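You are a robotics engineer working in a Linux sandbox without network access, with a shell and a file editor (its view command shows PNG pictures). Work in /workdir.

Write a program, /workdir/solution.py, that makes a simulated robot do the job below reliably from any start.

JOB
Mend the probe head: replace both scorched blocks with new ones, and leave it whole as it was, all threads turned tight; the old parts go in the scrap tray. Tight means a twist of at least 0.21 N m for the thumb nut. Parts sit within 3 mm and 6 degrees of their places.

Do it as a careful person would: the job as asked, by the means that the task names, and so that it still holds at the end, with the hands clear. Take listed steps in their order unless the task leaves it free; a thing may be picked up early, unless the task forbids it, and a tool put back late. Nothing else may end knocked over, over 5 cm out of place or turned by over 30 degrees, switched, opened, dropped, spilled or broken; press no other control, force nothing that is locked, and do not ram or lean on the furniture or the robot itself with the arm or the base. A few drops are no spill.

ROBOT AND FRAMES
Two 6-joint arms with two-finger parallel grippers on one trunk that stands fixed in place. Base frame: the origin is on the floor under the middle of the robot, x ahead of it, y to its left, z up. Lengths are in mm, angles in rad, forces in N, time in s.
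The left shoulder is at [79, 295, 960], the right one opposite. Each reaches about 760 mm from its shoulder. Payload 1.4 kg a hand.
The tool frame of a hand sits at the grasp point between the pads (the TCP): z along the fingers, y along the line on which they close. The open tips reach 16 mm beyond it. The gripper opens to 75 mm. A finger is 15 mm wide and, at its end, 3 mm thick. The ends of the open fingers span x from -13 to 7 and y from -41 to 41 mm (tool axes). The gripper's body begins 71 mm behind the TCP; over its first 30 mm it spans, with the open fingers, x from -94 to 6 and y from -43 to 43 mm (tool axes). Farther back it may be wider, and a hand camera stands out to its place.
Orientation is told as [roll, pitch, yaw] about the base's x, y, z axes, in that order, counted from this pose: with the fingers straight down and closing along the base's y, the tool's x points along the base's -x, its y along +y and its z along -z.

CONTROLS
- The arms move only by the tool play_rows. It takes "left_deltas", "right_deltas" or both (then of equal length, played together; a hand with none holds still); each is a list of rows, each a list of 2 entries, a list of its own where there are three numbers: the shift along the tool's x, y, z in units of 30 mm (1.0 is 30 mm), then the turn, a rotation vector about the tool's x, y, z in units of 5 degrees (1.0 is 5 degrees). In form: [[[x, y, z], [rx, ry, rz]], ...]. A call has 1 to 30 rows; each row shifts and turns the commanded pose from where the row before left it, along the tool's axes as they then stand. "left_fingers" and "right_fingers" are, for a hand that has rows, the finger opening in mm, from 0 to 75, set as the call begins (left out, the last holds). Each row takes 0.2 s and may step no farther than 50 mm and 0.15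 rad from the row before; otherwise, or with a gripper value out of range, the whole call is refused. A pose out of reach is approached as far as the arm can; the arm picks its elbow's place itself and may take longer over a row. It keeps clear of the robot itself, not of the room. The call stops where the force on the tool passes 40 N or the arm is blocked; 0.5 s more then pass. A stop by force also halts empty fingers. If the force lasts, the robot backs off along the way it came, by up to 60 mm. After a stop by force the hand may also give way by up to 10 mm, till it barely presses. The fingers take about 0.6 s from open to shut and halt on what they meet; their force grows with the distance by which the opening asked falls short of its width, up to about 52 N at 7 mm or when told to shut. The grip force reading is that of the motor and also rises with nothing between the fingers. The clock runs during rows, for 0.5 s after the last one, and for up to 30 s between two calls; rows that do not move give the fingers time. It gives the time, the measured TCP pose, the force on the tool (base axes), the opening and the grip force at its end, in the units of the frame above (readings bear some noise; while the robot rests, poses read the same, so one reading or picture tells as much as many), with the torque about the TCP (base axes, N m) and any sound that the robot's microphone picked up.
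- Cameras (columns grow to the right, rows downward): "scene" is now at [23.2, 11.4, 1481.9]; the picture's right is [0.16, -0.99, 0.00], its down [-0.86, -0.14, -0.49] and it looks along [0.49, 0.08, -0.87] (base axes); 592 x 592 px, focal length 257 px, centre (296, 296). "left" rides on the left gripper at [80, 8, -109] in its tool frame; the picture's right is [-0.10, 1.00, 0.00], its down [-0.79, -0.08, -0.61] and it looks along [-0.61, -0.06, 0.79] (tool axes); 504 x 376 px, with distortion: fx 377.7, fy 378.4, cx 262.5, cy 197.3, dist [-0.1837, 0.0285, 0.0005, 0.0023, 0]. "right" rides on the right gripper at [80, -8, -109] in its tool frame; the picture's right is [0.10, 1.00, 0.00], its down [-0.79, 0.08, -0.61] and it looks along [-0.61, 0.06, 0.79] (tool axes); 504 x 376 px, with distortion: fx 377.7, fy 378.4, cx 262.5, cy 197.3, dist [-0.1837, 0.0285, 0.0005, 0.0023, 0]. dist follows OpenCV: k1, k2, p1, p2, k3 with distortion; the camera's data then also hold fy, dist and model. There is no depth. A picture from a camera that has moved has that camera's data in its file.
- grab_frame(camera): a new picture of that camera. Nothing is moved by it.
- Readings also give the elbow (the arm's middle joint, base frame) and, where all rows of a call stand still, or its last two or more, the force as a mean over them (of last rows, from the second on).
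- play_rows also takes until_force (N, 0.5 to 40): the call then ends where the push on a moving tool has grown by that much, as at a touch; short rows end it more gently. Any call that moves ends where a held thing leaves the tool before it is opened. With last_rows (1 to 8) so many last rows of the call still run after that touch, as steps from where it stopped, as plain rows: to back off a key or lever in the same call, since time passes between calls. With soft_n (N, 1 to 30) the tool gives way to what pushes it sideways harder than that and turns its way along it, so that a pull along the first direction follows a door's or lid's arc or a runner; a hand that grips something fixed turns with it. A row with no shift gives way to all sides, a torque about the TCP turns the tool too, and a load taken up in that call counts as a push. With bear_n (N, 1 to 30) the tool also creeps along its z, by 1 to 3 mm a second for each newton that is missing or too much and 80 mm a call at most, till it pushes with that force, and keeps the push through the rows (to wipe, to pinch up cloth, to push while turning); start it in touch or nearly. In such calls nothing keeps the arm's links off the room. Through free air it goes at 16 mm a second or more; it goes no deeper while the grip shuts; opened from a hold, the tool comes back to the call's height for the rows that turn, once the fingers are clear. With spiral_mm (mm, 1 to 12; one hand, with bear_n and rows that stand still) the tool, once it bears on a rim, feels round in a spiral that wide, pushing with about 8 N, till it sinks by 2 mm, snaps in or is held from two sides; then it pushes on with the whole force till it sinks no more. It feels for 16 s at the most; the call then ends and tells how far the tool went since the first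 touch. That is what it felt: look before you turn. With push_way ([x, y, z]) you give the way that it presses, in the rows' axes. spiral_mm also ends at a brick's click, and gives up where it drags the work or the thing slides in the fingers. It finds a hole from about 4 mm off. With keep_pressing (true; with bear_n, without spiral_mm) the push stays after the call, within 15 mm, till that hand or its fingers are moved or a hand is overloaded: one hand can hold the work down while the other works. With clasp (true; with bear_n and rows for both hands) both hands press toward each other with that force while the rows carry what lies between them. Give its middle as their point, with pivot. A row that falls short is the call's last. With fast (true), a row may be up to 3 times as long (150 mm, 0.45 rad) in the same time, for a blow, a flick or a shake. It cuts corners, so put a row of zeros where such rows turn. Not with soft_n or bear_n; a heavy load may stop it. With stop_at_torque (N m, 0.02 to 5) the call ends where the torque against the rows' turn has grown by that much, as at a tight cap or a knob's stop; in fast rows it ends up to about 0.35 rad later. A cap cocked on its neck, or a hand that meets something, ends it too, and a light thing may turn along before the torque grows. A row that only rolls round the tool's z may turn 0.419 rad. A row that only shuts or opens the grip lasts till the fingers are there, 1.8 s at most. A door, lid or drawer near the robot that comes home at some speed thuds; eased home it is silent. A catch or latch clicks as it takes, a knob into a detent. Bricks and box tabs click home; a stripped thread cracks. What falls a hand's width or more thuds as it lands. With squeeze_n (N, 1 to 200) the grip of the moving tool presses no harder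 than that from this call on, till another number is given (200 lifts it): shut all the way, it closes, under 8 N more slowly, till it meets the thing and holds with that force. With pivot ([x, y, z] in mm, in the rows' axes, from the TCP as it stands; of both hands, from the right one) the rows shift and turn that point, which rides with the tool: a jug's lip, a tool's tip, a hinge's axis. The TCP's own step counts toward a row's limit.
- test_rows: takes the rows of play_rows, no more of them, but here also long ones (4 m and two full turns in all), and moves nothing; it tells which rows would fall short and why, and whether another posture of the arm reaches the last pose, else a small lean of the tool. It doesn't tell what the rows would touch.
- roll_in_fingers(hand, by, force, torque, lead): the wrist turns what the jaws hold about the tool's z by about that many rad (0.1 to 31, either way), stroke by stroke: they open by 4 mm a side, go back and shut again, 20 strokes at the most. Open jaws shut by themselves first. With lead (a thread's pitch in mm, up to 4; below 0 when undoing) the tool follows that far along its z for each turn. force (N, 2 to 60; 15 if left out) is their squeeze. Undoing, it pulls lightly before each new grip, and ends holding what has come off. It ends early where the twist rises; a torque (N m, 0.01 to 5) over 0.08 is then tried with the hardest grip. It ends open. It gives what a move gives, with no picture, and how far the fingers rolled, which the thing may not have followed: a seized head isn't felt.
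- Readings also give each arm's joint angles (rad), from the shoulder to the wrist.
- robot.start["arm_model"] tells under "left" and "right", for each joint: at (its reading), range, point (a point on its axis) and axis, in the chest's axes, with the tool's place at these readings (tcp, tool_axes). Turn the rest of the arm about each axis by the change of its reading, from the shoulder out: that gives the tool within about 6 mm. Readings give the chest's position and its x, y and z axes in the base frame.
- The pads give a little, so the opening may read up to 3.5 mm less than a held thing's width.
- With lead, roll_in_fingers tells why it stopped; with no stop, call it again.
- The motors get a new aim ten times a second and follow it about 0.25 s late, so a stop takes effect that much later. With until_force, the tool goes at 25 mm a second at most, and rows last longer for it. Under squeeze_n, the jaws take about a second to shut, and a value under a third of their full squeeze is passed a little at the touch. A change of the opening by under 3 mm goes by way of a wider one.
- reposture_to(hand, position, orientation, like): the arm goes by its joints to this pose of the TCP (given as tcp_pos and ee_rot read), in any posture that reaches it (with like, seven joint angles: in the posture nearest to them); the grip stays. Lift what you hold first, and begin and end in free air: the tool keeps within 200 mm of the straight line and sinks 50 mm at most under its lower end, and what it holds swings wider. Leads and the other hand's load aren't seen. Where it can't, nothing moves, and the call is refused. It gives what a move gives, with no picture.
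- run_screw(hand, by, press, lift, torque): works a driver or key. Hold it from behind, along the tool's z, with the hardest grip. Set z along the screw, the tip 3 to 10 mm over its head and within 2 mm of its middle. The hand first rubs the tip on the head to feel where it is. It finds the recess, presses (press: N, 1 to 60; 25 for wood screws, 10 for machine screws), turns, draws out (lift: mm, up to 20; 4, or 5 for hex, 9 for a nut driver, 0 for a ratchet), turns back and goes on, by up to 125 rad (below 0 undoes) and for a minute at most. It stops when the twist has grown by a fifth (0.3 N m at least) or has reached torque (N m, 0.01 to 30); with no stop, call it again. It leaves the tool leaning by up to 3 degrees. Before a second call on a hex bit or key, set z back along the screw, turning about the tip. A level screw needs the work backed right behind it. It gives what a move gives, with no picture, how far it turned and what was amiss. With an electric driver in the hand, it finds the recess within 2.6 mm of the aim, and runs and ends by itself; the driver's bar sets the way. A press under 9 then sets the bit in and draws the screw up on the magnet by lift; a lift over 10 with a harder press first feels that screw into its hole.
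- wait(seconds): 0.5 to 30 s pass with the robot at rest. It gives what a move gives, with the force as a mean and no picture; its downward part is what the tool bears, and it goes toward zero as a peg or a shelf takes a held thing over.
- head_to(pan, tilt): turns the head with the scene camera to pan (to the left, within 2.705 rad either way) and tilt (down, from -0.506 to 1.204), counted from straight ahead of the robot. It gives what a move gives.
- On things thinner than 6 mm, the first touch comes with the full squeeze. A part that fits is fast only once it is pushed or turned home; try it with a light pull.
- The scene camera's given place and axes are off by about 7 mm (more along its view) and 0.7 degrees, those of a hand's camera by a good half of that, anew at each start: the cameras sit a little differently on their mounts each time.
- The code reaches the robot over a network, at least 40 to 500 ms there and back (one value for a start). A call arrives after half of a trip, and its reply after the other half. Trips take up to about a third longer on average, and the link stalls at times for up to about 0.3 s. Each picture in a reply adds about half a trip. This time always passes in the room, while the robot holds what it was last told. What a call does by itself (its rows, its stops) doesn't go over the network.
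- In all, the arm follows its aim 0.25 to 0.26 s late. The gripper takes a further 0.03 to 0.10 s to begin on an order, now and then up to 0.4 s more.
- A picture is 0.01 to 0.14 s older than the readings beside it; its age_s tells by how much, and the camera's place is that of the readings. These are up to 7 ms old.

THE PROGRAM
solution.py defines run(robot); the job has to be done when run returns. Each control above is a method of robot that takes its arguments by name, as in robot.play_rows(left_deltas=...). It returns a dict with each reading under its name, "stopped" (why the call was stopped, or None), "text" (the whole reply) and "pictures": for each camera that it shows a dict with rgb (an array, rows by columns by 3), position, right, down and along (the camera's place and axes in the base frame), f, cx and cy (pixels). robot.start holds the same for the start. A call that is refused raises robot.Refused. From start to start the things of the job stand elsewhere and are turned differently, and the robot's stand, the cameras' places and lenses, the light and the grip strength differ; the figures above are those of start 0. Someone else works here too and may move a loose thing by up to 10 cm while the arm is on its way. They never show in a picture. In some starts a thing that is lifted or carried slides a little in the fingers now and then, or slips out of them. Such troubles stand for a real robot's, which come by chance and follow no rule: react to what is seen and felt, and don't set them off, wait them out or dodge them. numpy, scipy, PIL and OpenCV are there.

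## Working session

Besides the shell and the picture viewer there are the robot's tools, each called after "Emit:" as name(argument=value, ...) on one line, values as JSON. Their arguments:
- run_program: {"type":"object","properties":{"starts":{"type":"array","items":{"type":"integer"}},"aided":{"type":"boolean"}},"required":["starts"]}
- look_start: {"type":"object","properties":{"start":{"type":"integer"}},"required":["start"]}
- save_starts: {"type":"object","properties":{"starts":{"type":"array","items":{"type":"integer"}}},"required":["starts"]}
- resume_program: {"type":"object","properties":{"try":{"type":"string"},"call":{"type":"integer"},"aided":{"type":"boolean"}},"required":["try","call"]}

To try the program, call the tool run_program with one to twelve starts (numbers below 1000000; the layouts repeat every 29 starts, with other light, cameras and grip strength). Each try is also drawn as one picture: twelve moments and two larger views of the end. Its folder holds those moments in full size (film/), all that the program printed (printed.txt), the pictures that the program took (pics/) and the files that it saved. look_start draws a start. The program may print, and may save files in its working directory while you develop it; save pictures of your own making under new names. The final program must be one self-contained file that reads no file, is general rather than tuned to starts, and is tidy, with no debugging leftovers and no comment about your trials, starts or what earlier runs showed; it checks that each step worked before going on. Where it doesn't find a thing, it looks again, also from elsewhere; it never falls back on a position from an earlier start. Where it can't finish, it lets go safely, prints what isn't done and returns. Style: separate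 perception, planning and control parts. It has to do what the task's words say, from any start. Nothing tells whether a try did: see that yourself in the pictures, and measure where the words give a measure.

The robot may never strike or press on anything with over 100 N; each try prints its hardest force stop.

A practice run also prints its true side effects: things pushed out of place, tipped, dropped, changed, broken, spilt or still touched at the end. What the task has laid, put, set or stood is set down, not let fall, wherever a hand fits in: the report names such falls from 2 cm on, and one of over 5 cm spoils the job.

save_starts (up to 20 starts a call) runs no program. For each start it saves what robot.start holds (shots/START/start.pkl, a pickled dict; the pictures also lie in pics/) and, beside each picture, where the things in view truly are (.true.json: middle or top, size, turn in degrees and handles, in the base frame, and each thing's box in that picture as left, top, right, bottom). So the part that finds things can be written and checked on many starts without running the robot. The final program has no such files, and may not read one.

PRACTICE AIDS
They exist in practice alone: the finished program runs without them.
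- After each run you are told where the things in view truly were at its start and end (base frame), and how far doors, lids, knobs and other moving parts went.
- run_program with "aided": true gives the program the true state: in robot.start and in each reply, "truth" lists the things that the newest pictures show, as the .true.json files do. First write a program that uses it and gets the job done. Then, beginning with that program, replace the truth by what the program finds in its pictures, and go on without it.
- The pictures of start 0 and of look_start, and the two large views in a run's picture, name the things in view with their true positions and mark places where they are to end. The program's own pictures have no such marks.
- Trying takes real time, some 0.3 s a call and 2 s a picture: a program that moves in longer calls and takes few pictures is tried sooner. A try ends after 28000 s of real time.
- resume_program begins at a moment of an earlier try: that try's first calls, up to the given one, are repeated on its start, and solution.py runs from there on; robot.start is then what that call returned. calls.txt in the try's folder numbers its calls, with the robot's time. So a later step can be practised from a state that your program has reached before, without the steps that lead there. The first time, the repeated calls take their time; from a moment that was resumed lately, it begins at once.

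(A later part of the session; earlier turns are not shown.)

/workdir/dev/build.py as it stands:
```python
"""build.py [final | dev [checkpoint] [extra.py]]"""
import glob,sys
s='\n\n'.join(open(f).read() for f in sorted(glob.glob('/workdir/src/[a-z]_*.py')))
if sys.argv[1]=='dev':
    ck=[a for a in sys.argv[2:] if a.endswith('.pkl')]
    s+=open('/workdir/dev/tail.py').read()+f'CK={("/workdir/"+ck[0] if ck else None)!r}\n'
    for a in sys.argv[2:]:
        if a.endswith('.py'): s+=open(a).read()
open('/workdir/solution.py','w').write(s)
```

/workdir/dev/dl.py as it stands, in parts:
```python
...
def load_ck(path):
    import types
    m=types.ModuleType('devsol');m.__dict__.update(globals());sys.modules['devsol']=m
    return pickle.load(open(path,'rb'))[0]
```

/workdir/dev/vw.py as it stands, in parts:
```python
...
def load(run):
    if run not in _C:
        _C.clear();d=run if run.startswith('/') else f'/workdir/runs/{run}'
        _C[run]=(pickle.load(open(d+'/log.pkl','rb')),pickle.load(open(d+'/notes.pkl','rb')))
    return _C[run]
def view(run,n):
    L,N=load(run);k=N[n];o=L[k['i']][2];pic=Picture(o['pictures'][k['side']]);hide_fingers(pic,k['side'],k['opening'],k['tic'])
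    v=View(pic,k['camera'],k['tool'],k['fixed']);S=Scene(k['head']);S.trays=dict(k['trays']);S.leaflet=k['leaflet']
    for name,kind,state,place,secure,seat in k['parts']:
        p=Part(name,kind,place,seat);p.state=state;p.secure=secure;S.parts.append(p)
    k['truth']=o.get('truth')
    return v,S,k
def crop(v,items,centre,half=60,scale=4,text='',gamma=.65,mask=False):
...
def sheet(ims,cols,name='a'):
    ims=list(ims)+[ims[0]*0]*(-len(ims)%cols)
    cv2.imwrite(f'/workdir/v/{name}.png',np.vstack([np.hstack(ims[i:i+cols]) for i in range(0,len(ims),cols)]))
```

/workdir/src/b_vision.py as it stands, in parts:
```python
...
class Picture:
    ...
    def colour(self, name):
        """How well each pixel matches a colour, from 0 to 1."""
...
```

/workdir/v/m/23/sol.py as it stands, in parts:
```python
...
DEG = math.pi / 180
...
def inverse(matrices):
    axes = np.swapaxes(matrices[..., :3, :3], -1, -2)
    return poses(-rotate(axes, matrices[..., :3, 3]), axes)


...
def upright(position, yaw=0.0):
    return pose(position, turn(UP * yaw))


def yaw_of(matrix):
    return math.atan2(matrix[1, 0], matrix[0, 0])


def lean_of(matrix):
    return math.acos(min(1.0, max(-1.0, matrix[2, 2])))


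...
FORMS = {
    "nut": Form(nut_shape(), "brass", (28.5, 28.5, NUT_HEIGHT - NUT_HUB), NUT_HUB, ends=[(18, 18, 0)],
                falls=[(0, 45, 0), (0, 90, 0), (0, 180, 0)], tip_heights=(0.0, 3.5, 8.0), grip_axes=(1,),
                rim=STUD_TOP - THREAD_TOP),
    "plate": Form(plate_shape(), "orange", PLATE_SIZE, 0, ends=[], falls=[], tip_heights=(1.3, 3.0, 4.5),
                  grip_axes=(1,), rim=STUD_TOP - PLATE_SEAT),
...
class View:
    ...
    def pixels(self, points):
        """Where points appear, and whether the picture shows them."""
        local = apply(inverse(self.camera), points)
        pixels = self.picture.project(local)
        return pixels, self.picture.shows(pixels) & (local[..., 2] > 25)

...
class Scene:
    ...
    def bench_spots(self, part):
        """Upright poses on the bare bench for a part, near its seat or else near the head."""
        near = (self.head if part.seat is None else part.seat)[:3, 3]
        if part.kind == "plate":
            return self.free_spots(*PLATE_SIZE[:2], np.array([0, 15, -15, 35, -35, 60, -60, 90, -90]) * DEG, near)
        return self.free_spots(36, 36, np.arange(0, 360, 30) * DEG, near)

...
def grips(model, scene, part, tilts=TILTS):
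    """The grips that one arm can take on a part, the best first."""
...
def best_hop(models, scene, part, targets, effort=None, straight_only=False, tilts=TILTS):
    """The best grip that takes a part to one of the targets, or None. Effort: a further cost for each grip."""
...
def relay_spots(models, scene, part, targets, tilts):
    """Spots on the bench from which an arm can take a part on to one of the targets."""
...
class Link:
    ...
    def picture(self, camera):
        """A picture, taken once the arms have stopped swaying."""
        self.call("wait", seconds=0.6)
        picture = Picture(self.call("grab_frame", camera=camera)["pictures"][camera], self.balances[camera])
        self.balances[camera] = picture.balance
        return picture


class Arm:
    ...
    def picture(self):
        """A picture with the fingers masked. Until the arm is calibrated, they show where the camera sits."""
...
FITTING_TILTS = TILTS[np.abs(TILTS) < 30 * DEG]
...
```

Emit:
run_program(starts=[146,147,149,153,155,159,164,168])

```text
start 146: the program ran to its end; ended at 1288 s after 583 calls; force stops 0; side effects: none; picture: runs/030_start146/film.png
truly, at the start (base frame, mm): guard plate middle [424.0, 0.0, 757.0], turned -45.0 degrees; probe block middle [506.0, -237.0, 743.0], turned 81.0 degrees; probe block middle [411.0, 13.0, 747.0], turned -45.0 degrees; probe block middle [548.0, -183.0, 743.0], turned -94.0 degrees; probe block middle [465.0, -40.0, 747.0], turned -45.0 degrees; thumb nut middle [358.0, 66.0, 769.0], turned -45.0 degrees; thumb nut middle [491.0, -67.0, 769.0], turned -45.0 degrees; scorched block middle [384.0, 40.0, 747.0], turned -45.0 degrees; scorched block middle [438.0, -14.0, 747.0], turned -45.0 degrees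; scrap tray top [231.0, 203.0, 724.0], turned -49.0 degrees; scrap tray middle [231.0, 203.0, 735.0], turned -49.0 degrees; leaflet middle [592.0, 194.0, 853.0], turned -34.0 degrees; green spares tray middle [540.0, -192.0, 728.0], turned -63.0 degrees
truly, at the end (base frame, mm): guard plate middle [424.0, 0.0, 757.0], turned -45.0 degrees; probe block middle [384.0, 40.0, 747.0], turned 136.0 degrees; probe block middle [411.0, 13.0, 747.0], turned -45.0 degrees; probe block middle [438.0, -14.0, 747.0], turned -45.0 degrees; probe block middle [465.0, -40.0, 747.0], turned -45.0 degrees; thumb nut middle [358.0, 66.0, 769.0], turned 32.0 degrees; thumb nut middle [491.0, -67.0, 769.0], turned 120.0 degrees; scorched block middle [248.0, 229.0, 743.0], turned -64.0 degrees; scorched block middle [220.0, 165.0, 736.0], turned 158.0 degrees; scrap tray top [231.0, 203.0, 724.0], turned -49.0 degrees; scrap tray middle [231.0, 203.0, 735.0], turned -49.0 degrees; mailer right back ear middle [7.0, 533.0, 721.0], turned to 0.0 degrees (shut 90.0, open 0.0); mailer right outer wall middle [-53.0, 463.0, 721.0], turned to 0.0 degrees (shut 90.0, open 0.0); mailer right front ear middle [-123.0, 404.0, 721.0], turned to -0.0 degrees (shut 90.0, open 0.0); leaflet middle [592.0, 194.0, 853.0], turned -34.0 degrees; green spares tray middle [540.0, -192.0, 728.0], turned -63.0 degrees
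truly, parts that move: mailer right back ear turns from 90 (shut) to 0 (open) degrees: 0 at the start, 0 to 0 on the way, 0 at the end; mailer right outer wall turns from 90 (shut) to 0 (open) degrees: 0 at the start, 0 to 0 on the way, 0 at the end; mailer right lid wing turns from 90 (shut) to 0 (open) degrees: 0 at the start, 0 to 0 on the way, 0 at the end; mailer right front ear turns from 90 (shut) to 0 (open) degrees: -0 at the start, -0 to -0 on the way, -0 at the end; mailer right inner wall turns from 90 (shut) to 0 (open) degrees: 0 at the start, 0 to 0 on the way, 0 at the end; mailer right wall top turns from 90 (shut) to 0 (open) degrees: 0 at the start, 0 to 0 on the way, 0 at the end
(injected drop: guard plate)
Could not take the guard plate off: the guard plate slipped out of the fingers.
(injected drop: block from socket 3)
Could not scrap the block from socket 3: the block from socket 3 slipped out of the fingers.
(injected drop: guard plate)
Could not put the guard plate back: the guard plate slipped out of the fingers.
Could not stand the guard plate on the bench: the guard plate slipped out of the fingers.
The probe head is mended.

start 147: the program ran to its end; ended at 1426 s after 616 calls; force stops 0; side effects: none; picture: runs/030_start147/film.png
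truly, at the start (base frame, mm): guard plate middle [500.0, -50.0, 757.0], turned -90.0 degrees; probe block middle [477.0, -320.0, 743.0], turned 7.0 degrees; probe block middle [500.0, -31.0, 747.0], turned -90.0 degrees; probe block middle [541.0, -312.0, 743.0], turned 13.0 degrees; probe block middle [500.0, -107.0, 747.0], turned -90.0 degrees; thumb nut middle [500.0, 44.0, 769.0], turned -90.0 degrees; thumb nut middle [500.0, -144.0, 769.0], turned -90.0 degrees; scorched block middle [500.0, 7.0, 747.0], turned -90.0 degrees; scorched block middle [500.0, -69.0, 747.0], turned -90.0 degrees; green spares tray middle [509.0, -316.0, 728.0], turned -83.0 degrees; scrap tray middle [562.0, 153.0, 735.0], turned -100.0 degrees
truly, at the end (base frame, mm): guard plate middle [500.0, -50.0, 757.0], turned -90.0 degrees; probe block middle [500.0, -69.0, 747.0], turned 90.0 degrees; probe block middle [500.0, -31.0, 747.0], turned -90.0 degrees; probe block middle [500.0, 7.0, 747.0], turned 90.0 degrees; probe block middle [500.0, -107.0, 747.0], turned -90.0 degrees; thumb nut middle [500.0, 44.0, 769.0], turned 152.0 degrees; thumb nut middle [500.0, -144.0, 769.0], turned 77.0 degrees; scorched block middle [573.0, 151.0, 743.0], turned -71.0 degrees; scorched block middle [524.0, 170.0, 743.0], turned -101.0 degrees; scrap tray top [562.0, 153.0, 724.0], turned -100.0 degrees; fuse carton middle [430.0, 435.0, 728.0], turned -95.0 degrees; green spares tray middle [509.0, -316.0, 728.0], turned -83.0 degrees; screw carton middle [530.0, 438.0, 728.0], turned -87.0 degrees
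truly, parts that move: mailer right front ear turns from 90 (shut) to 0 (open) degrees: -0 at the start, -0 to -0 on the way, -0 at the end; mailer right inner wall turns from 90 (shut) to 0 (open) degrees: 0 at the start, 0 to 0 on the way, 0 at the end; mailer right back ear turns from 90 (shut) to 0 (open) degrees: 0 at the start, 0 to 0 on the way, 0 at the end; mailer right outer wall turns from 90 (shut) to 0 (open) degrees: 0 at the start, 0 to 0 on the way, 0 at the end
Could not scrap the block from socket 3: the block from socket 3 is no longer where it was.
Could not find the block from socket 3: the block from socket 3 is not to be found.
The probe head is mended.

start 149: the program ran to its end; ended at 1612 s after 521 calls; force stops 0; side effects: none; picture: runs/030_start149/film.png
truly, at the start (base frame, mm): guard plate middle [460.0, -35.0, 757.0], turned -45.0 degrees; probe block middle [593.0, -157.0, 743.0], turned -77.0 degrees; probe block middle [446.0, -22.0, 747.0], turned -45.0 degrees; probe block middle [631.0, -182.0, 743.0], turned 146.0 degrees; probe block middle [500.0, -76.0, 747.0], turned -45.0 degrees; thumb nut middle [393.0, 31.0, 769.0], turned -45.0 degrees; thumb nut middle [526.0, -102.0, 769.0], turned -45.0 degrees; scorched block middle [419.0, 5.0, 747.0], turned -45.0 degrees; scorched block middle [473.0, -49.0, 747.0], turned -45.0 degrees; scrap tray top [271.0, 136.0, 724.0], turned -54.0 degrees; scrap tray middle [271.0, 136.0, 735.0], turned -54.0 degrees; leaflet middle [612.0, 178.0, 853.0], turned -24.0 degrees; green spares tray middle [583.0, -208.0, 728.0], turned -32.0 degrees
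truly, at the end (base frame, mm): guard plate middle [358.0, -67.0, 724.0], turned -45.0 degrees; probe block middle [419.0, 5.0, 747.0], turned -45.0 degrees; probe block middle [446.0, -22.0, 747.0], turned -45.0 degrees; probe block middle [473.0, -49.0, 747.0], turned 135.0 degrees; probe block middle [500.0, -76.0, 747.0], turned -45.0 degrees; thumb nut middle [536.0, 41.0, 728.0], turned -59.0 degrees; thumb nut middle [456.0, -206.0, 728.0], turned 6.0 degrees; scorched block middle [361.0, -48.0, 747.0], turned 100.0 degrees; scorched block middle [255.0, 103.0, 743.0], turned -99.0 degrees; scrap tray top [271.0, 136.0, 724.0], turned -54.0 degrees; scrap tray middle [271.0, 136.0, 735.0], turned -54.0 degrees; mailer right lid wing middle [100.0, 573.0, 721.0], turned to 0.0 degrees (shut 90.0, open 0.0); mailer right front ear middle [-88.0, 368.0, 721.0], turned to -0.0 degrees (shut 90.0, open 0.0); mailer back wall middle [-47.0, 589.0, 721.0], turned to -0.0 degrees (shut 90.0, open 0.0)
truly, parts that move: mailer right lid wing turns from 90 (shut) to 0 (open) degrees: 0 at the start, 0 to 0 on the way, 0 at the end; mailer right front ear turns from 90 (shut) to 0 (open) degrees: -0 at the start, -0 to -0 on the way, -0 at the end; mailer back wall turns from 90 (shut) to 0 (open) degrees: -0 at the start, -0 to -0 on the way, -0 at the end; mailer right outer wall turns from 90 (shut) to 0 (open) degrees: 0 at the start, 0 to 0 on the way, 0 at the end
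(injected drop: guard plate)
Could not take the guard plate off: the guard plate slipped out of the fingers.
(injected drop: guard plate)
Could not stand the guard plate on the bench: the guard plate slipped out of the fingers.
(injected drop: block from socket 1)
Could not scrap the block from socket 1: the block from socket 1 slipped out of the fingers.
Could not find the block from socket 1: the block from socket 1 is not to be found.
Could not find the block from socket 1: the block from socket 1 is not to be found.
Could not find the block from socket 1: the block from socket 1 is not to be found.
Could not find the block from socket 1: the block from socket 1 is not to be found.
Could not find the block from socket 1: the block from socket 1 is not to be found.
Could not put the guard plate back: no hand can take the guard plate to its place.
Could not put the guard plate back: no hand can take the guard plate to its place.
Could not put the guard plate back: no hand can take the guard plate to its place.
Could not put the guard plate back: no hand can take the guard plate to its place.
Could not put the guard plate back: no hand can take the guard plate to its place.
Not done: the old blocks in the scrap tray; the guard plate in its seat; the left thumb nut tight; the right thumb nut tight.

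start 153: the program ran to its end; ended at 1155 s after 611 calls; force stops 0; side effects: none; picture: runs/030_start153/film.png
truly, at the start (base frame, mm): guard plate middle [495.0, 71.0, 757.0], turned -45.0 degrees; probe block middle [642.0, -172.0, 743.0], turned 66.0 degrees; probe block middle [482.0, 84.0, 747.0], turned -45.0 degrees; probe block middle [645.0, -116.0, 743.0], turned 136.0 degrees; probe block middle [535.0, 30.0, 747.0], turned -45.0 degrees; thumb nut middle [429.0, 137.0, 769.0], turned -45.0 degrees; thumb nut middle [561.0, 4.0, 769.0], turned -45.0 degrees; scorched block middle [455.0, 111.0, 747.0], turned -45.0 degrees; scrap tray top [290.0, 207.0, 724.0], turned -33.0 degrees; scrap tray middle [290.0, 207.0, 735.0], turned -33.0 degrees; leaflet middle [602.0, 233.0, 853.0], turned -47.0 degrees; green spares tray middle [655.0, -143.0, 728.0], turned -24.0 degrees
truly, at the end (base frame, mm): guard plate middle [494.0, 70.0, 757.0], turned -45.0 degrees; probe block middle [508.0, 57.0, 747.0], turned 135.0 degrees; probe block middle [535.0, 30.0, 747.0], turned -45.0 degrees; thumb nut middle [429.0, 137.0, 769.0], turned -20.0 degrees; thumb nut middle [561.0, 4.0, 769.0], turned 11.0 degrees; scorched block middle [315.0, 213.0, 743.0], turned 72.0 degrees; scorched block middle [268.0, 187.0, 743.0], turned -49.0 degrees; scrap tray top [290.0, 207.0, 724.0], turned -33.0 degrees; scrap tray middle [290.0, 207.0, 735.0], turned -33.0 degrees; mailer right outer wall middle [18.0, 534.0, 721.0], turned to 0.0 degrees (shut 90.0, open 0.0); mailer right back ear middle [77.0, 604.0, 721.0], turned to 0.0 degrees (shut 90.0, open 0.0); mailer right lid wing middle [135.0, 679.0, 721.0], turned to 0.0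 degrees (shut 90.0, open 0.0)
truly, parts that move: mailer right inner wall turns from 90 (shut) to 0 (open) degrees: 0 at the start, 0 to 0 on the way, 0 at the end; mailer right wall top turns from 90 (shut) to 0 (open) degrees: 0 at the start, 0 to 0 on the way, 0 at the end; mailer right outer wall turns from 90 (shut) to 0 (open) degrees: 0 at the start, 0 to 0 on the way, 0 at the end; mailer right back ear turns from 90 (shut) to 0 (open) degrees: 0 at the start, 0 to 0 on the way, 0 at the end; mailer right lid wing turns from 90 (shut) to 0 (open) degrees: 0 at the start, 0 to 0 on the way, 0 at the end; mailer right front ear turns from 90 (shut) to 0 (open) degrees: -0 at the start, -0 to -0 on the way, -0 at the end
(injected drop: guard plate)
Could not take the guard plate off: the guard plate slipped out of the fingers.
(injected drop: block from socket 3)
Could not scrap the block from socket 3: the block from socket 3 slipped out of the fingers.
Could not screw the left thumb nut on tight: the left thumb nut slipped out of the fingers.
The probe head is mended.

start 155: the program ran to its end; ended at 1169 s after 566 calls; force stops 0; side effects: none; picture: runs/030_start155/film.png
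truly, at the start (base frame, mm): guard plate middle [495.0, -71.0, 757.0], turned -45.0 degrees; probe block middle [658.0, -233.0, 743.0], turned -111.0 degrees; probe block middle [482.0, -57.0, 747.0], turned -45.0 degrees; probe block middle [695.0, -255.0, 743.0], turned 44.0 degrees; probe block middle [535.0, -111.0, 747.0], turned -45.0 degrees; thumb nut middle [429.0, -4.0, 769.0], turned -45.0 degrees; thumb nut middle [561.0, -137.0, 769.0], turned -45.0 degrees; scorched block middle [508.0, -84.0, 747.0], turned -45.0 degrees; scrap tray top [394.0, 187.0, 724.0], turned -37.0 degrees; scrap tray middle [394.0, 187.0, 735.0], turned -37.0 degrees; leaflet middle [694.0, 47.0, 853.0], turned -38.0 degrees
truly, at the end (base frame, mm): guard plate middle [495.0, -70.0, 757.0], turned -45.0 degrees; probe block middle [455.0, -31.0, 747.0], turned 135.0 degrees; probe block middle [482.0, -57.0, 747.0], turned -45.0 degrees; probe block middle [508.0, -84.0, 747.0], turned -45.0 degrees; probe block middle [535.0, -111.0, 747.0], turned -45.0 degrees; thumb nut middle [429.0, -4.0, 769.0], turned -137.0 degrees; thumb nut middle [561.0, -137.0, 769.0], turned -12.0 degrees; scorched block middle [385.0, 159.0, 736.0], turned -11.0 degrees; scorched block middle [429.0, 206.0, 736.0], turned -38.0 degrees; scrap tray top [395.0, 186.0, 724.0], turned -36.0 degrees; mailer right lid wing middle [135.0, 537.0, 721.0], turned to 0.0 degrees (shut 90.0, open 0.0); scrap tray middle [395.0, 186.0, 735.0], turned -36.0 degrees; mailer back wall middle [-12.0, 554.0, 721.0], turned to -0.0 degrees (shut 90.0, open 0.0); mailer lid middle [53.0, 618.0, 721.0], turned to -0.0 degrees (shut 90.0, open 0.0); mailer middle [-78.0, 488.0, 721.0], turned -45.0 degrees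; mailer tuck flap middle [115.0, 680.0, 721.0], turned to -0.0 degrees (shut 90.0, open 0.0)
truly, parts that move: mailer right lid wing turns from 90 (shut) to 0 (open) degrees: 0 at the start, 0 to 0 on the way, 0 at the end; mailer back wall turns from 90 (shut) to 0 (open) degrees: -0 at the start, -0 to -0 on the way, -0 at the end; mailer lid turns from 90 (shut) to 0 (open) degrees: -0 at the start, -0 to -0 on the way, -0 at the end; mailer tuck flap turns from 90 (shut) to 0 (open) degrees: -0 at the start, -0 to -0 on the way, -0 at the end; mailer front wall turns from 90 (shut) to 0 (open) degrees: 0 at the start, 0 to 0 on the way, 0 at the end; mailer right outer wall turns from 90 (shut) to 0 (open) degrees: 0 at the start, 0 to 0 on the way, 0 at the end; mailer right front ear turns from 90 (shut) to 0 (open) degrees: -0 at the start, -0 to -0 on the way, -0 at the end; mailer right inner wall turns from 90 (shut) to 0 (open) degrees: 0 at the start, 0 to 0 on the way, 0 at the end
(injected drop: block from socket 1)
Could not scrap the block from socket 1: the block from socket 1 slipped out of the fingers.
(injected drop: block from socket 3)
Could not scrap the block from socket 3: the block from socket 3 slipped out of the fingers.
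Could not fit the spare block 2: there is no place to set the spare block 2 down.
Could not set the spare block 2 down: there is no place to set the spare block 2 down.
Could not set the spare block 2 down: there is no place to set the spare block 2 down.
Could not set the spare block 2 down: there is no place to set the spare block 2 down.
Could not set the spare block 2 down: there is no place to set the spare block 2 down.
Could not set the spare block 2 down: there is no place to set the spare block 2 down.
The probe head is mended.

start 159: the program ran to its end; ended at 1291 s after 529 calls; force stops 0; side effects: none; picture: runs/030_start159/film.png
truly, at the start (base frame, mm): guard plate middle [389.0, 35.0, 757.0], turned -45.0 degrees; probe block middle [521.0, -176.0, 743.0], turned -31.0 degrees; probe block middle [375.0, 49.0, 747.0], turned -45.0 degrees; probe block middle [581.0, -170.0, 743.0], turned 40.0 degrees; probe block middle [429.0, -5.0, 747.0], turned -45.0 degrees; thumb nut middle [322.0, 102.0, 769.0], turned -45.0 degrees; thumb nut middle [455.0, -31.0, 769.0], turned -45.0 degrees; scorched block middle [349.0, 76.0, 747.0], turned -45.0 degrees; scorched block middle [402.0, 22.0, 747.0], turned -45.0 degrees; scrap tray top [246.0, 232.0, 724.0], turned -29.0 degrees; scrap tray middle [246.0, 232.0, 735.0], turned -29.0 degrees; leaflet middle [550.0, 282.0, 853.0], turned -48.0 degrees; green spares tray middle [554.0, -188.0, 728.0], turned -56.0 degrees
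truly, at the end (base frame, mm): guard plate middle [388.0, 35.0, 757.0], turned -45.0 degrees; probe block middle [349.0, 76.0, 747.0], turned 135.0 degrees; probe block middle [375.0, 49.0, 747.0], turned -45.0 degrees; probe block middle [402.0, 22.0, 747.0], turned -45.0 degrees; probe block middle [429.0, -5.0, 747.0], turned -45.0 degrees; thumb nut middle [322.0, 102.0, 769.0], turned -12.0 degrees; thumb nut middle [455.0, -31.0, 769.0], turned -151.0 degrees; scorched block middle [249.0, 254.0, 743.0], turned -91.0 degrees; scorched block middle [245.0, 175.0, 736.0], turned 175.0 degrees; scrap tray top [246.0, 232.0, 724.0], turned -29.0 degrees; scrap tray middle [246.0, 232.0, 735.0], turned -29.0 degrees; leaflet middle [550.0, 282.0, 853.0], turned -48.0 degrees; mailer right back ear middle [-29.0, 569.0, 721.0], turned to 0.0 degrees (shut 90.0, open 0.0); mailer right outer wall middle [-88.0, 499.0, 721.0], turned to 0.0 degrees (shut 90.0, open 0.0)
truly, parts that move: mailer right back ear turns from 90 (shut) to 0 (open) degrees: 0 at the start, 0 to 0 on the way, 0 at the end; mailer right outer wall turns from 90 (shut) to 0 (open) degrees: 0 at the start, 0 to 0 on the way, 0 at the end; mailer right lid wing turns from 90 (shut) to 0 (open) degrees: 0 at the start, 0 to 0 on the way, 0 at the end; mailer right inner wall turns from 90 (shut) to 0 (open) degrees: 0 at the start, 0 to 0 on the way, 0 at the end
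(injected drop: guard plate)
Could not take the guard plate off: the guard plate slipped out of the fingers.
(injected drop: block from socket 1)
Could not scrap the block from socket 1: the block from socket 1 slipped out of the fingers.
(injected drop: block from socket 3)
Could not scrap the block from socket 3: the block from socket 3 slipped out of the fingers.
The probe head is mended.

start 164: the program ran to its end; ended at 1094 s after 528 calls; force stops 0; side effects: none; picture: runs/030_start164/film.png
truly, at the start (base frame, mm): guard plate middle [424.0, 71.0, 757.0], turned -45.0 degrees; probe block middle [643.0, -70.0, 743.0], turned 175.0 degrees; probe block middle [411.0, 84.0, 747.0], turned -45.0 degrees; probe block middle [676.0, -18.0, 743.0], turned 88.0 degrees; probe block middle [465.0, 30.0, 747.0], turned -45.0 degrees; thumb nut middle [358.0, 137.0, 769.0], turned -45.0 degrees; thumb nut middle [491.0, 4.0, 769.0], turned -45.0 degrees; scorched block middle [384.0, 111.0, 747.0], turned -45.0 degrees; scorched block middle [438.0, 57.0, 747.0], turned -45.0 degrees; scrap tray top [238.0, 251.0, 724.0], turned -35.0 degrees; scrap tray middle [238.0, 251.0, 735.0], turned -35.0 degrees; leaflet middle [524.0, 308.0, 853.0], turned -50.0 degrees
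truly, at the end (base frame, mm): guard plate middle [423.0, 71.0, 757.0], turned -45.0 degrees; probe block middle [384.0, 111.0, 747.0], turned -45.0 degrees; probe block middle [411.0, 84.0, 747.0], turned -45.0 degrees; probe block middle [438.0, 57.0, 747.0], turned 135.0 degrees; probe block middle [465.0, 30.0, 747.0], turned -45.0 degrees; thumb nut middle [358.0, 137.0, 769.0], turned 71.0 degrees; thumb nut middle [491.0, 4.0, 769.0], turned 18.0 degrees; scorched block middle [234.0, 233.0, 743.0], turned 69.0 degrees; scorched block middle [272.0, 277.0, 743.0], turned -22.0 degrees; scrap tray top [238.0, 251.0, 724.0], turned -35.0 degrees; scrap tray middle [238.0, 251.0, 735.0], turned -35.0 degrees; leaflet middle [524.0, 308.0, 853.0], turned -50.0 degrees; mailer right outer wall middle [-53.0, 534.0, 721.0], turned to 0.0 degrees (shut 90.0, open 0.0); mailer right front ear middle [-123.0, 474.0, 721.0], turned to -0.0 degrees (shut 90.0, open 0.0)
truly, parts that move: mailer right inner wall turns from 90 (shut) to 0 (open) degrees: 0 at the start, 0 to 0 on the way, 0 at the end; mailer right wall top turns from 90 (shut) to 0 (open) degrees: 0 at the start, 0 to 0 on the way, 0 at the end; mailer right outer wall turns from 90 (shut) to 0 (open) degrees: 0 at the start, 0 to 0 on the way, 0 at the end; mailer right back ear turns from 90 (shut) to 0 (open) degrees: 0 at the start, 0 to 0 on the way, 0 at the end; mailer right front ear turns from 90 (shut) to 0 (open) degrees: -0 at the start, -0 to -0 on the way, -0 at the end
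(injected drop: guard plate)
Could not take the guard plate off: the guard plate slipped out of the fingers.
The probe head is mended.

start 168: the program ran to its end; ended at 1118 s after 585 calls; force stops 0; side effects: none; picture: runs/030_start168/film.png
truly, at the start (base frame, mm): guard plate middle [300.0, -300.0, 757.0], turned -90.0 degrees; probe block middle [239.0, -489.0, 743.0], turned -11.0 degrees; probe block middle [300.0, -281.0, 747.0], turned -90.0 degrees; probe block middle [297.0, -471.0, 743.0], turned 3.0 degrees; probe block middle [300.0, -357.0, 747.0], turned -90.0 degrees; thumb nut middle [300.0, -206.0, 769.0], turned -90.0 degrees; thumb nut middle [300.0, -394.0, 769.0], turned -90.0 degrees; scorched block middle [300.0, -243.0, 747.0], turned -90.0 degrees; scorched block middle [300.0, -319.0, 747.0], turned -90.0 degrees; scrap tray top [263.0, -48.0, 724.0], turned -79.0 degrees; scrap tray middle [263.0, -48.0, 735.0], turned -79.0 degrees; fuse carton middle [230.0, 185.0, 728.0], turned -95.0 degrees; screw carton middle [330.0, 188.0, 728.0], turned -87.0 degrees; leaflet middle [545.0, -338.0, 853.0], turned -76.0 degrees; green spares tray middle [271.0, -495.0, 728.0], turned -101.0 degrees; mailer right inner wall middle [290.0, 296.0, 721.0], turned to 0.0 degrees (shut 90.0, open 0.0)
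truly, at the end (base frame, mm): guard plate middle [300.0, -300.0, 757.0], turned -90.0 degrees; probe block middle [300.0, -243.0, 747.0], turned -89.0 degrees; probe block middle [300.0, -281.0, 747.0], turned -90.0 degrees; probe block middle [300.0, -319.0, 747.0], turned 90.0 degrees; probe block middle [300.0, -357.0, 747.0], turned -90.0 degrees; thumb nut middle [300.0, -206.0, 769.0], turned -92.0 degrees; thumb nut middle [300.0, -394.0, 769.0], turned 78.0 degrees; scorched block middle [246.0, -65.0, 743.0], turned -79.0 degrees; scorched block middle [305.0, -53.0, 743.0], turned -169.0 degrees; scrap tray top [263.0, -46.0, 724.0], turned -78.0 degrees; mailer right front ear middle [198.0, 373.0, 721.0], turned to -0.0 degrees (shut 90.0, open 0.0); mailer right wall top middle [290.0, 330.0, 721.0], turned to 0.0 degrees (shut 90.0, open 0.0); mailer right outer wall middle [290.0, 365.0, 721.0], turned to 0.0 degrees (shut 90.0, open 0.0); mailer right inner wall middle [290.0, 296.0, 721.0], turned to 0.0 degrees (shut 90.0, open 0.0); fuse carton middle [230.0, 185.0, 728.0], turned -95.0 degrees; green spares tray middle [271.0, -495.0, 728.0], turned -101.0 degrees
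truly, parts that move: mailer right inner wall turns from 90 (shut) to 0 (open) degrees: 0 at the start, 0 to 0 on the way, 0 at the end; mailer right front ear turns from 90 (shut) to 0 (open) degrees: -0 at the start, -0 to -0 on the way, -0 at the end; mailer right wall top turns from 90 (shut) to 0 (open) degrees: 0 at the start, 0 to 0 on the way, 0 at the end; mailer right outer wall turns from 90 (shut) to 0 (open) degrees: 0 at the start, 0 to 0 on the way, 0 at the end; mailer front wall turns from 90 (shut) to 0 (open) degrees: 0 at the start, 0 to 0 on the way, 0 at the end; mailer right back ear turns from 90 (shut) to 0 (open) degrees: 0 at the start, 0 to 0 on the way, 0 at the end
(injected drop: guard plate)
Could not take the guard plate off: the guard plate slipped out of the fingers.
(injected drop: guard plate)
Could not stand the guard plate on the bench: the guard plate slipped out of the fingers.
(injected drop: guard plate)
Could not stand the guard plate on the bench: the guard plate slipped out of the fingers.
Could not fit the spare block 1: the spare block 1 is not in its seat.
The probe head is mended.
```

```bash
cd /workdir && python dev/build.py final; grep -n "STEP\|TROUBLE" runs/030_start155/trace.txt | sed -n 14,34p | cut -c1-110; n=$(grep -n "TROUBLE there is no place" runs/030_start155/trace.txt | head -1 | cut -d: -f1); dev/tc 030_start155 $((n-22)) $((n+2))
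```

```text
260:STEP find the spare blocks from call 243 t 564.7
265:STEP fit the spare block 1 from call 247 t 573.7
319:STEP fit the spare block 2 from call 299 t 656.4
333:TROUBLE there is no place to set the spare block 2 down
334:STEP set the spare block 2 down from call 311 t 682.9
335:TROUBLE there is no place to set the spare block 2 down
336:STEP set the spare block 2 down from call 311 t 682.9
337:TROUBLE there is no place to set the spare block 2 down
338:STEP set the spare block 2 down from call 311 t 682.9
339:TROUBLE there is no place to set the spare block 2 down
340:STEP set the spare block 2 down from call 311 t 682.9
341:TROUBLE there is no place to set the spare block 2 down
342:STEP set the spare block 2 down from call 311 t 682.9
343:TROUBLE there is no place to set the spare block 2 down
344:STEP lay the spare block 2 down from call 311 t 682.9
351:STEP find the spare block 2 from call 317 t 692.3
362:STEP fit the spare block 2 from call 323 t 707.0
397:STEP put the guard plate back from call 357 t 761.5
440:STEP screw the left thumb nut on tight from call 400 t 828.9
515:STEP screw the right thumb nut on tight from call 474 t 984.0
607:STEP park the left arm from call 565 t 1164.2
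[292] r sink<feel_in tcp [-55.9 -0.3 33.8] lag [0 0.1 -4.3] F [-2 -2 6] w 23.2 load [-57 -0.4 6.4] 
[293] r sink<feel_in tcp [-55.8 -0.3 33.7] lag [0 0.2 -5.5] F [-2 -2 8] w 23.2 load [-56.9 -0.5 6.3] 
[294] r sink<feel_in tcp [-55.6 -0.3 33.3] lag [-0.2 0.3 -6.4] F [-3 -1 10] w 23.2 load [-56.6 -0.5 5.9] 
[295] r let_go<fit tcp [-55.6 -0.4 33.7] lag [-0.1 0.4 -4.2] F [2 4 8] w 23.2 
[296] r set_fingers<let_go f=32 tcp [-55.5 0.6 31] lag [-0.9 -0.3 -1.5] F [-3 -2 1] w 32.0 
[297] r let_go<fit tcp [-56.2 1 56.4] lag [-0.7 -0.7 3] F [0 0 -1] w 32.0 
[299] LOOK r check_seat<fit<fit_spare fixed=True [2.2 -2 0.3] [0.36 0.34 -0.21] tilt 1
 seat rise 0.3
STEP fit the spare block 2 from call 299 t 656.4
[300] r travel<pick f=36 tcp [274.5 -7.9 68.7] lag [-0.4 1.2 -3.2] F [-1 0 1] w 36.0 
[302] LOOK r make_sure_of<pick<fetch<fit fixed=False [-0.1 0 -0.1] [-0.08 0.08 0.05] tilt 46
 tray green [-3.9 3] 1.0
 see spare block 2 True [-1.5 0.5 0] -0.1 dz -0.1
[303] r move<take f=36 tcp [273.7 2.8 62.6] lag [-1.3 1 -2.5] F [-6 0 1] w 36.0 
[304] r settle<take tcp [271 2.4 60.1] lag [-0.1 0 0] F [4 -1 0] w 36.0 
[305] r take<pick tcp [271.4 1.9 32.1] lag [-0.2 0.5 -1.4] F [-2 -1 1] w 36.0 
[306] r settle<take tcp [270.8 2.3 31] lag [0 -0.2 -1] F [-3 1 1] w 36.0 
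[307] r set_fingers<take f=0 tcp [270.8 2.2 31.1] lag [0 -0.1 -1.1] F [-3 -1 1] w 22.8 
[308] r take<pick tcp [270.8 3.4 45.9] lag [-0.7 -0.9 2.1] F [0 0 -2] w 22.8 load [270.9 12 18.8] 
[309] r travel<put_down tcp [-171.7 -87.5 46.5] lag [-1.2 0 -1.5] F [0 0 1] w 22.8 load [-179.1 -83.2 19.4] 
[311] LOOK r look_with_load<put_down<set_aside<fetch fixed=True [0.8 -0.4 -1] [-0.03 0.12 -0.14] tilt 46
 hold ([2.3, -0.1, 0.1], [0.1, 7.7, -0.1]) SLID
TROUBLE there is no place to set the spare block 2 down
STEP set the spare block 2 down from call 311 t 682.9
TROUBLE there is no place to set the spare block 2 down
```

```bash
cd /workdir && grep -n "STEP" runs/030_start149/trace.txt | sed -n 4,22p | cut -c1-90; grep -n "STEP find the block" -A1 runs/030_start147/trace.txt | cut -c1-90; cd dev; cat > a_tmp.py <<'E'
from vw import *
ims=[]
run='030_start149';L,N=load(run)
ks=[n for n in sorted(N) if 'search' in N[n]['caller'] and any(p[1]=='old' and p[2]=='lost' for p in N[n]['parts'])]
P=np.array([361,-48,745.])
for n in ks[:8]:
    v,S,k=view(run,n)
    if v.pixels(P[None])[1][0] and len(ims)<4: ims.append(crop(v,[(FORMS['old'].shape,upright([361,-48,728],100*DEG),(0,255,0))],P,half=70,scale=2,text=f'149 {n} {v.fixed}',mask=True))
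ims+=[ims[0]*0]*(4-len(ims))
run='030_start147';L,N=load(run)
ks=[n for n in sorted(N) if 'search' in N[n]['caller'] or 'make_sure_of<scrap' in N[n]['caller']];print(ks)
P=np.array([573,151,743.])
for n in ks[1:]:
    v,S,k=view(run,n)
    if v.pixels(P[None])[1][0] and len(ims)<12: ims.append(crop(v,[(FORMS['old'].shape,p.place,(0,255,0)) for p in S.parts if p.kind=='old'],P,half=140,scale=1,text=f'147 {n} {v.fixed}',mask=True))
sheet(ims,4)
E
python a_tmp.py
```

```text
140:STEP take the guard plate off from call 146 t 304.9
152:STEP find the guard plate from call 156 t 320.0
161:STEP stand the guard plate on the bench from call 162 t 347.6
174:STEP find the guard plate from call 172 t 393.5
184:STEP find the scorched blocks from call 179 t 431.5
187:STEP scrap the block from socket 1 from call 182 t 460.4
200:STEP find the block from socket 1 from call 193 t 478.8
243:STEP find the block from socket 1 from call 218 t 602.6
311:STEP find the block from socket 1 from call 262 t 825.1
368:STEP find the block from socket 1 from call 297 t 1010.6
436:STEP find the block from socket 1 from call 341 t 1191.5
493:STEP scrap the block from socket 3 from call 376 t 1385.4
516:STEP find the spare blocks from call 397 t 1422.3
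520:STEP fit the spare block 2 from call 400 t 1427.7
572:STEP fit the spare block 1 from call 450 t 1498.8
629:STEP put the guard plate back from call 505 t 1575.3
633:STEP put the guard plate back from call 508 t 1578.5
637:STEP put the guard plate back from call 511 t 1585.0
641:STEP put the guard plate back from call 514 t 1591.7
212:STEP find the block from socket 3 from call 210 t 412.8
213-[211] t=415 l travel<views_of<views_round<search n=8 f=75 tcp [-230.5   28.6  140.8] l
--
382:STEP find the block from socket 3 from call 297 t 731.0
383-[298] t=738 l travel<views_of<views_round<search n=4 f=75 tcp [-242.7   -7.2  136.6] l
[183, 209, 213, 216, 219, 222, 225, 228, 231, 234, 237, 240, 243, 246, 249, 252, 255, 258, 261, 264, 267, 270, 273, 276, 279, 282, 285, 288, 291, 294, 297, 300, 303, 306, 309, 312, 315, 318, 321, 324, 327, 330, 333, 336, 339, 342, 345, 348, 351, 354, 357, 360, 363, 366]
```

View /workdir/v/a.png

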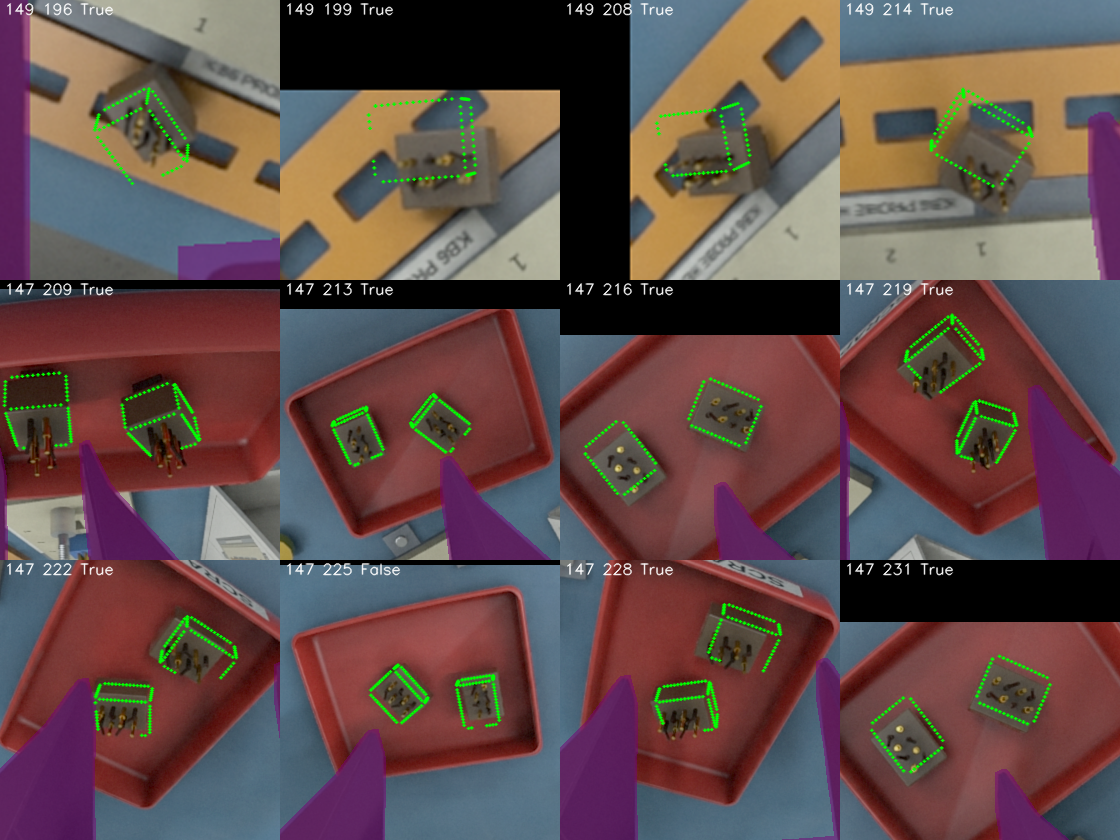

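```bash
cd /workdir && sed -n 1,95p src/b_vision.py; cd dev; cat > a_tmp.py <<'E'
from vw import *
ims=[]
for run,ns,P in (('030_start149',(196,199,208,214),[361,-48,745.]),('030_start147',(209,213,216,219),[550,160,743.])):
  for n in ns:
    v,S,k=view(run,n);m=v.picture.colour('brown');rgb=v.picture.rgb
    v.picture.rgb=np.dstack([m>.5,m,m])*255.
    ims.append(crop(v,[],np.array(P),half=70 if run[-1]=='9' else 140,scale=2 if run[-1]=='9' else 1,text=str(n),gamma=1))
sheet(ims,4)
J=load_ck('/workdir/runs/030_start149/ck_508.pkl');S=J.scene;p=J.plate;L=inverse(S.head)@p.place;print(L[:3,3],lean_of(L)/DEG,yaw_of(L)/DEG)
T=(np.array([p.seat]),np.zeros(1))
for m in J.models:
    G=grips(m,S,p);print(m.side,len(G),sum(not g.stretched for g in G))
R=relay_spots(J.models,S,p,T,FITTING_TILTS);print(len(R[0]),len(S.bench_spots(p)[0]),(inverse(S.head)@R[0][:3])[:,:3,3])
print(best_hop(J.models,S,p,R),[(q.name,q.state,(inverse(S.head)@q.place)[:3,3].round()) for q in S.parts if q.state!='fitted'])
E
python a_tmp.py
```

```text
# =============================================================================
# Perception, part 1: pictures, and fitting the edges of a known shape to them
# =============================================================================

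# Colours as (log red/green, log blue/green), with the cast taken out: the middle and the spread.
COLOURS = {
    "orange": ((0.52, -1.05), (0.22, 0.50)),
    "brass": ((0.28, -1.20), (0.22, 0.55)),
    "beige": ((0.04, -0.27), (0.11, 0.15)),
    "grey": ((0.00, 0.00), (0.13, 0.14)),
    "brown": ((0.17, -0.27), (0.14, 0.24)),
    "blue": ((-0.70, 0.48), (0.42, 0.135)),
    "bench": ((-0.37, 0.19), (0.21, 0.11)),
    "green": ((-0.95, -0.60), (0.45, 0.27)),
    "red": ((1.30, -0.08), (0.50, 0.35)),
    "dark": ((0.02, -0.03), (0.22, 0.20)),
}


class Picture:
    """One camera picture with its lens and its colour maps."""

    def __init__(self, data, balance=((0.0, 0.0), 70.0)):
        self.rgb = np.asarray(data["rgb"], np.float32)
        self.height, self.width = self.rgb.shape[:2]
        self.focal = np.array([data["f"], data.get("fy", data["f"])], float)
        self.centre = np.array([data["cx"], data["cy"]], float)
        self.dist = np.array(data.get("dist", np.zeros(5)), float)
        axes = np.column_stack([data["right"], data["down"], data["along"]])
        self.given_pose = pose(data["position"], Rotation.from_matrix(axes).as_matrix())
        self.smooth = cv2.GaussianBlur(self.rgb, (0, 0), 0.7)
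        logs = np.log(self.smooth + 4.0)
        self.chroma = np.dstack([logs[..., 0] - logs[..., 1], logs[..., 2] - logs[..., 1]])
        self.balance = self.bench_balance() or balance
        self.chroma -= np.float32(self.balance[0])
        self.hidden = np.zeros((self.height, self.width), bool)
        self.maps = {}

    def bench_balance(self):
        """The picture's colour cast and the brightness of the bench; None if it shows too little of that."""
        colours, middle = self.chroma[::3, ::3].reshape(-1, 2), COLOURS["bench"][0]
        for window in (0.24, 0.18, 0.12):
            near = np.linalg.norm(colours - middle, axis=1) < window
            if near.mean() < 0.06:
                return None
            middle = np.median(colours[near], axis=0)
        return middle - COLOURS["bench"][0], float(np.median(self.smooth[::3, ::3].mean(axis=2).ravel()[near]))

    def colour(self, name):
        """How well each pixel matches a colour, from 0 to 1."""
        if name not in self.maps:
            middle, spread = COLOURS[name]
            far = (((self.chroma - np.float32(middle)) / np.float32(spread)) ** 2).sum(axis=2)
            if name in ("dark", "brown"):
                far = far + (self.smooth.mean(axis=2) / (65 if name == "dark" else 1.15 * self.balance[1])) ** 4
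            self.maps[name] = 1 / (1 + (far / 2) ** 2)
        return self.maps[name]

    def project(self, points):
        """Pixels of points given in the camera's frame."""
        flat = points[..., :2] / np.maximum(points[..., 2:], 1.0)
        flat = flat * np.minimum(1, 1.3 / np.maximum(np.linalg.norm(flat, axis=-1, keepdims=True), 1e-9)) \
            if self.dist.any() else flat
        x, y = flat[..., 0], flat[..., 1]
        k1, k2, p1, p2, k3 = self.dist
        r2 = x * x + y * y
        radial = 1 + r2 * (k1 + r2 * (k2 + r2 * k3))
        bent = np.stack([x * radial + 2 * p1 * x * y + p2 * (r2 + 2 * x * x),
                         y * radial + 2 * p2 * x * y + p1 * (r2 + 2 * y * y)], axis=-1)
        return bent * self.focal + self.centre

    def rays(self, pixels):
        """Directions in the camera's frame that the pixels look along."""
        matrix = np.array([[self.focal[0], 0, self.centre[0]], [0, self.focal[1], self.centre[1]], [0, 0, 1]])
        flat = cv2.undistortPointsIter(np.asarray(pixels, float).reshape(-1, 1, 2), matrix, self.dist, None, None,
                                       (cv2.TERM_CRITERIA_COUNT, 15, 0)).reshape(-1, 2)
        return np.column_stack([flat, np.ones(len(flat))])

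    def shows(self, pixels, border=3):
        """Which pixels lie in the picture and clear of the fingers."""
        x, y = np.rint(pixels[..., 0]).astype(int), np.rint(pixels[..., 1]).astype(int)
        inside = (x >= border) & (y >= border) & (x < self.width - border) & (y < self.height - border)
        return inside & ~self.hidden[np.clip(y, 0, self.height - 1), np.clip(x, 0, self.width - 1)]

    def motion(self, points, twists):
        """Pixel shifts (n x 2 x k) of the points under each of the twists."""
        moves = twists[:3].T[None] + np.cross(twists[3:].T[None], points[:, None])
        return (self.project(points[:, None] + 0.01 * moves) - self.project(points)[:, None]).transpose(0, 2, 1) * 100


def sample(image, pixels):
    pixels = np.asarray(pixels, np.float32)
    grid = pixels.reshape(len(pixels), -1, 2)
    values = cv2.remap(image, grid[..., 0], grid[..., 1], cv2.INTER_LINEAR, borderMode=cv2.BORDER_REPLICATE)
    return values.reshape(pixels.shape[:-1] + image.shape[2:])
[-51.39 -93.33  -0.  ] 1.7075472925031877e-06 -0.05917437583903764
left 69 0
right 132 0
0 465 []
None [('left thumb nut', 'loose', array([  0., 108.,   0.])), ('right thumb nut', 'loose', array([ 119., -121.,    0.])), ('block from socket 1', 'lost', array([-76.,   2.,  81.])), ('block from socket 3', 'scrapped', array([-246.,  -42.,    4.])), ('guard plate', 'loose', array([-51., -93.,  -0.]))]
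```

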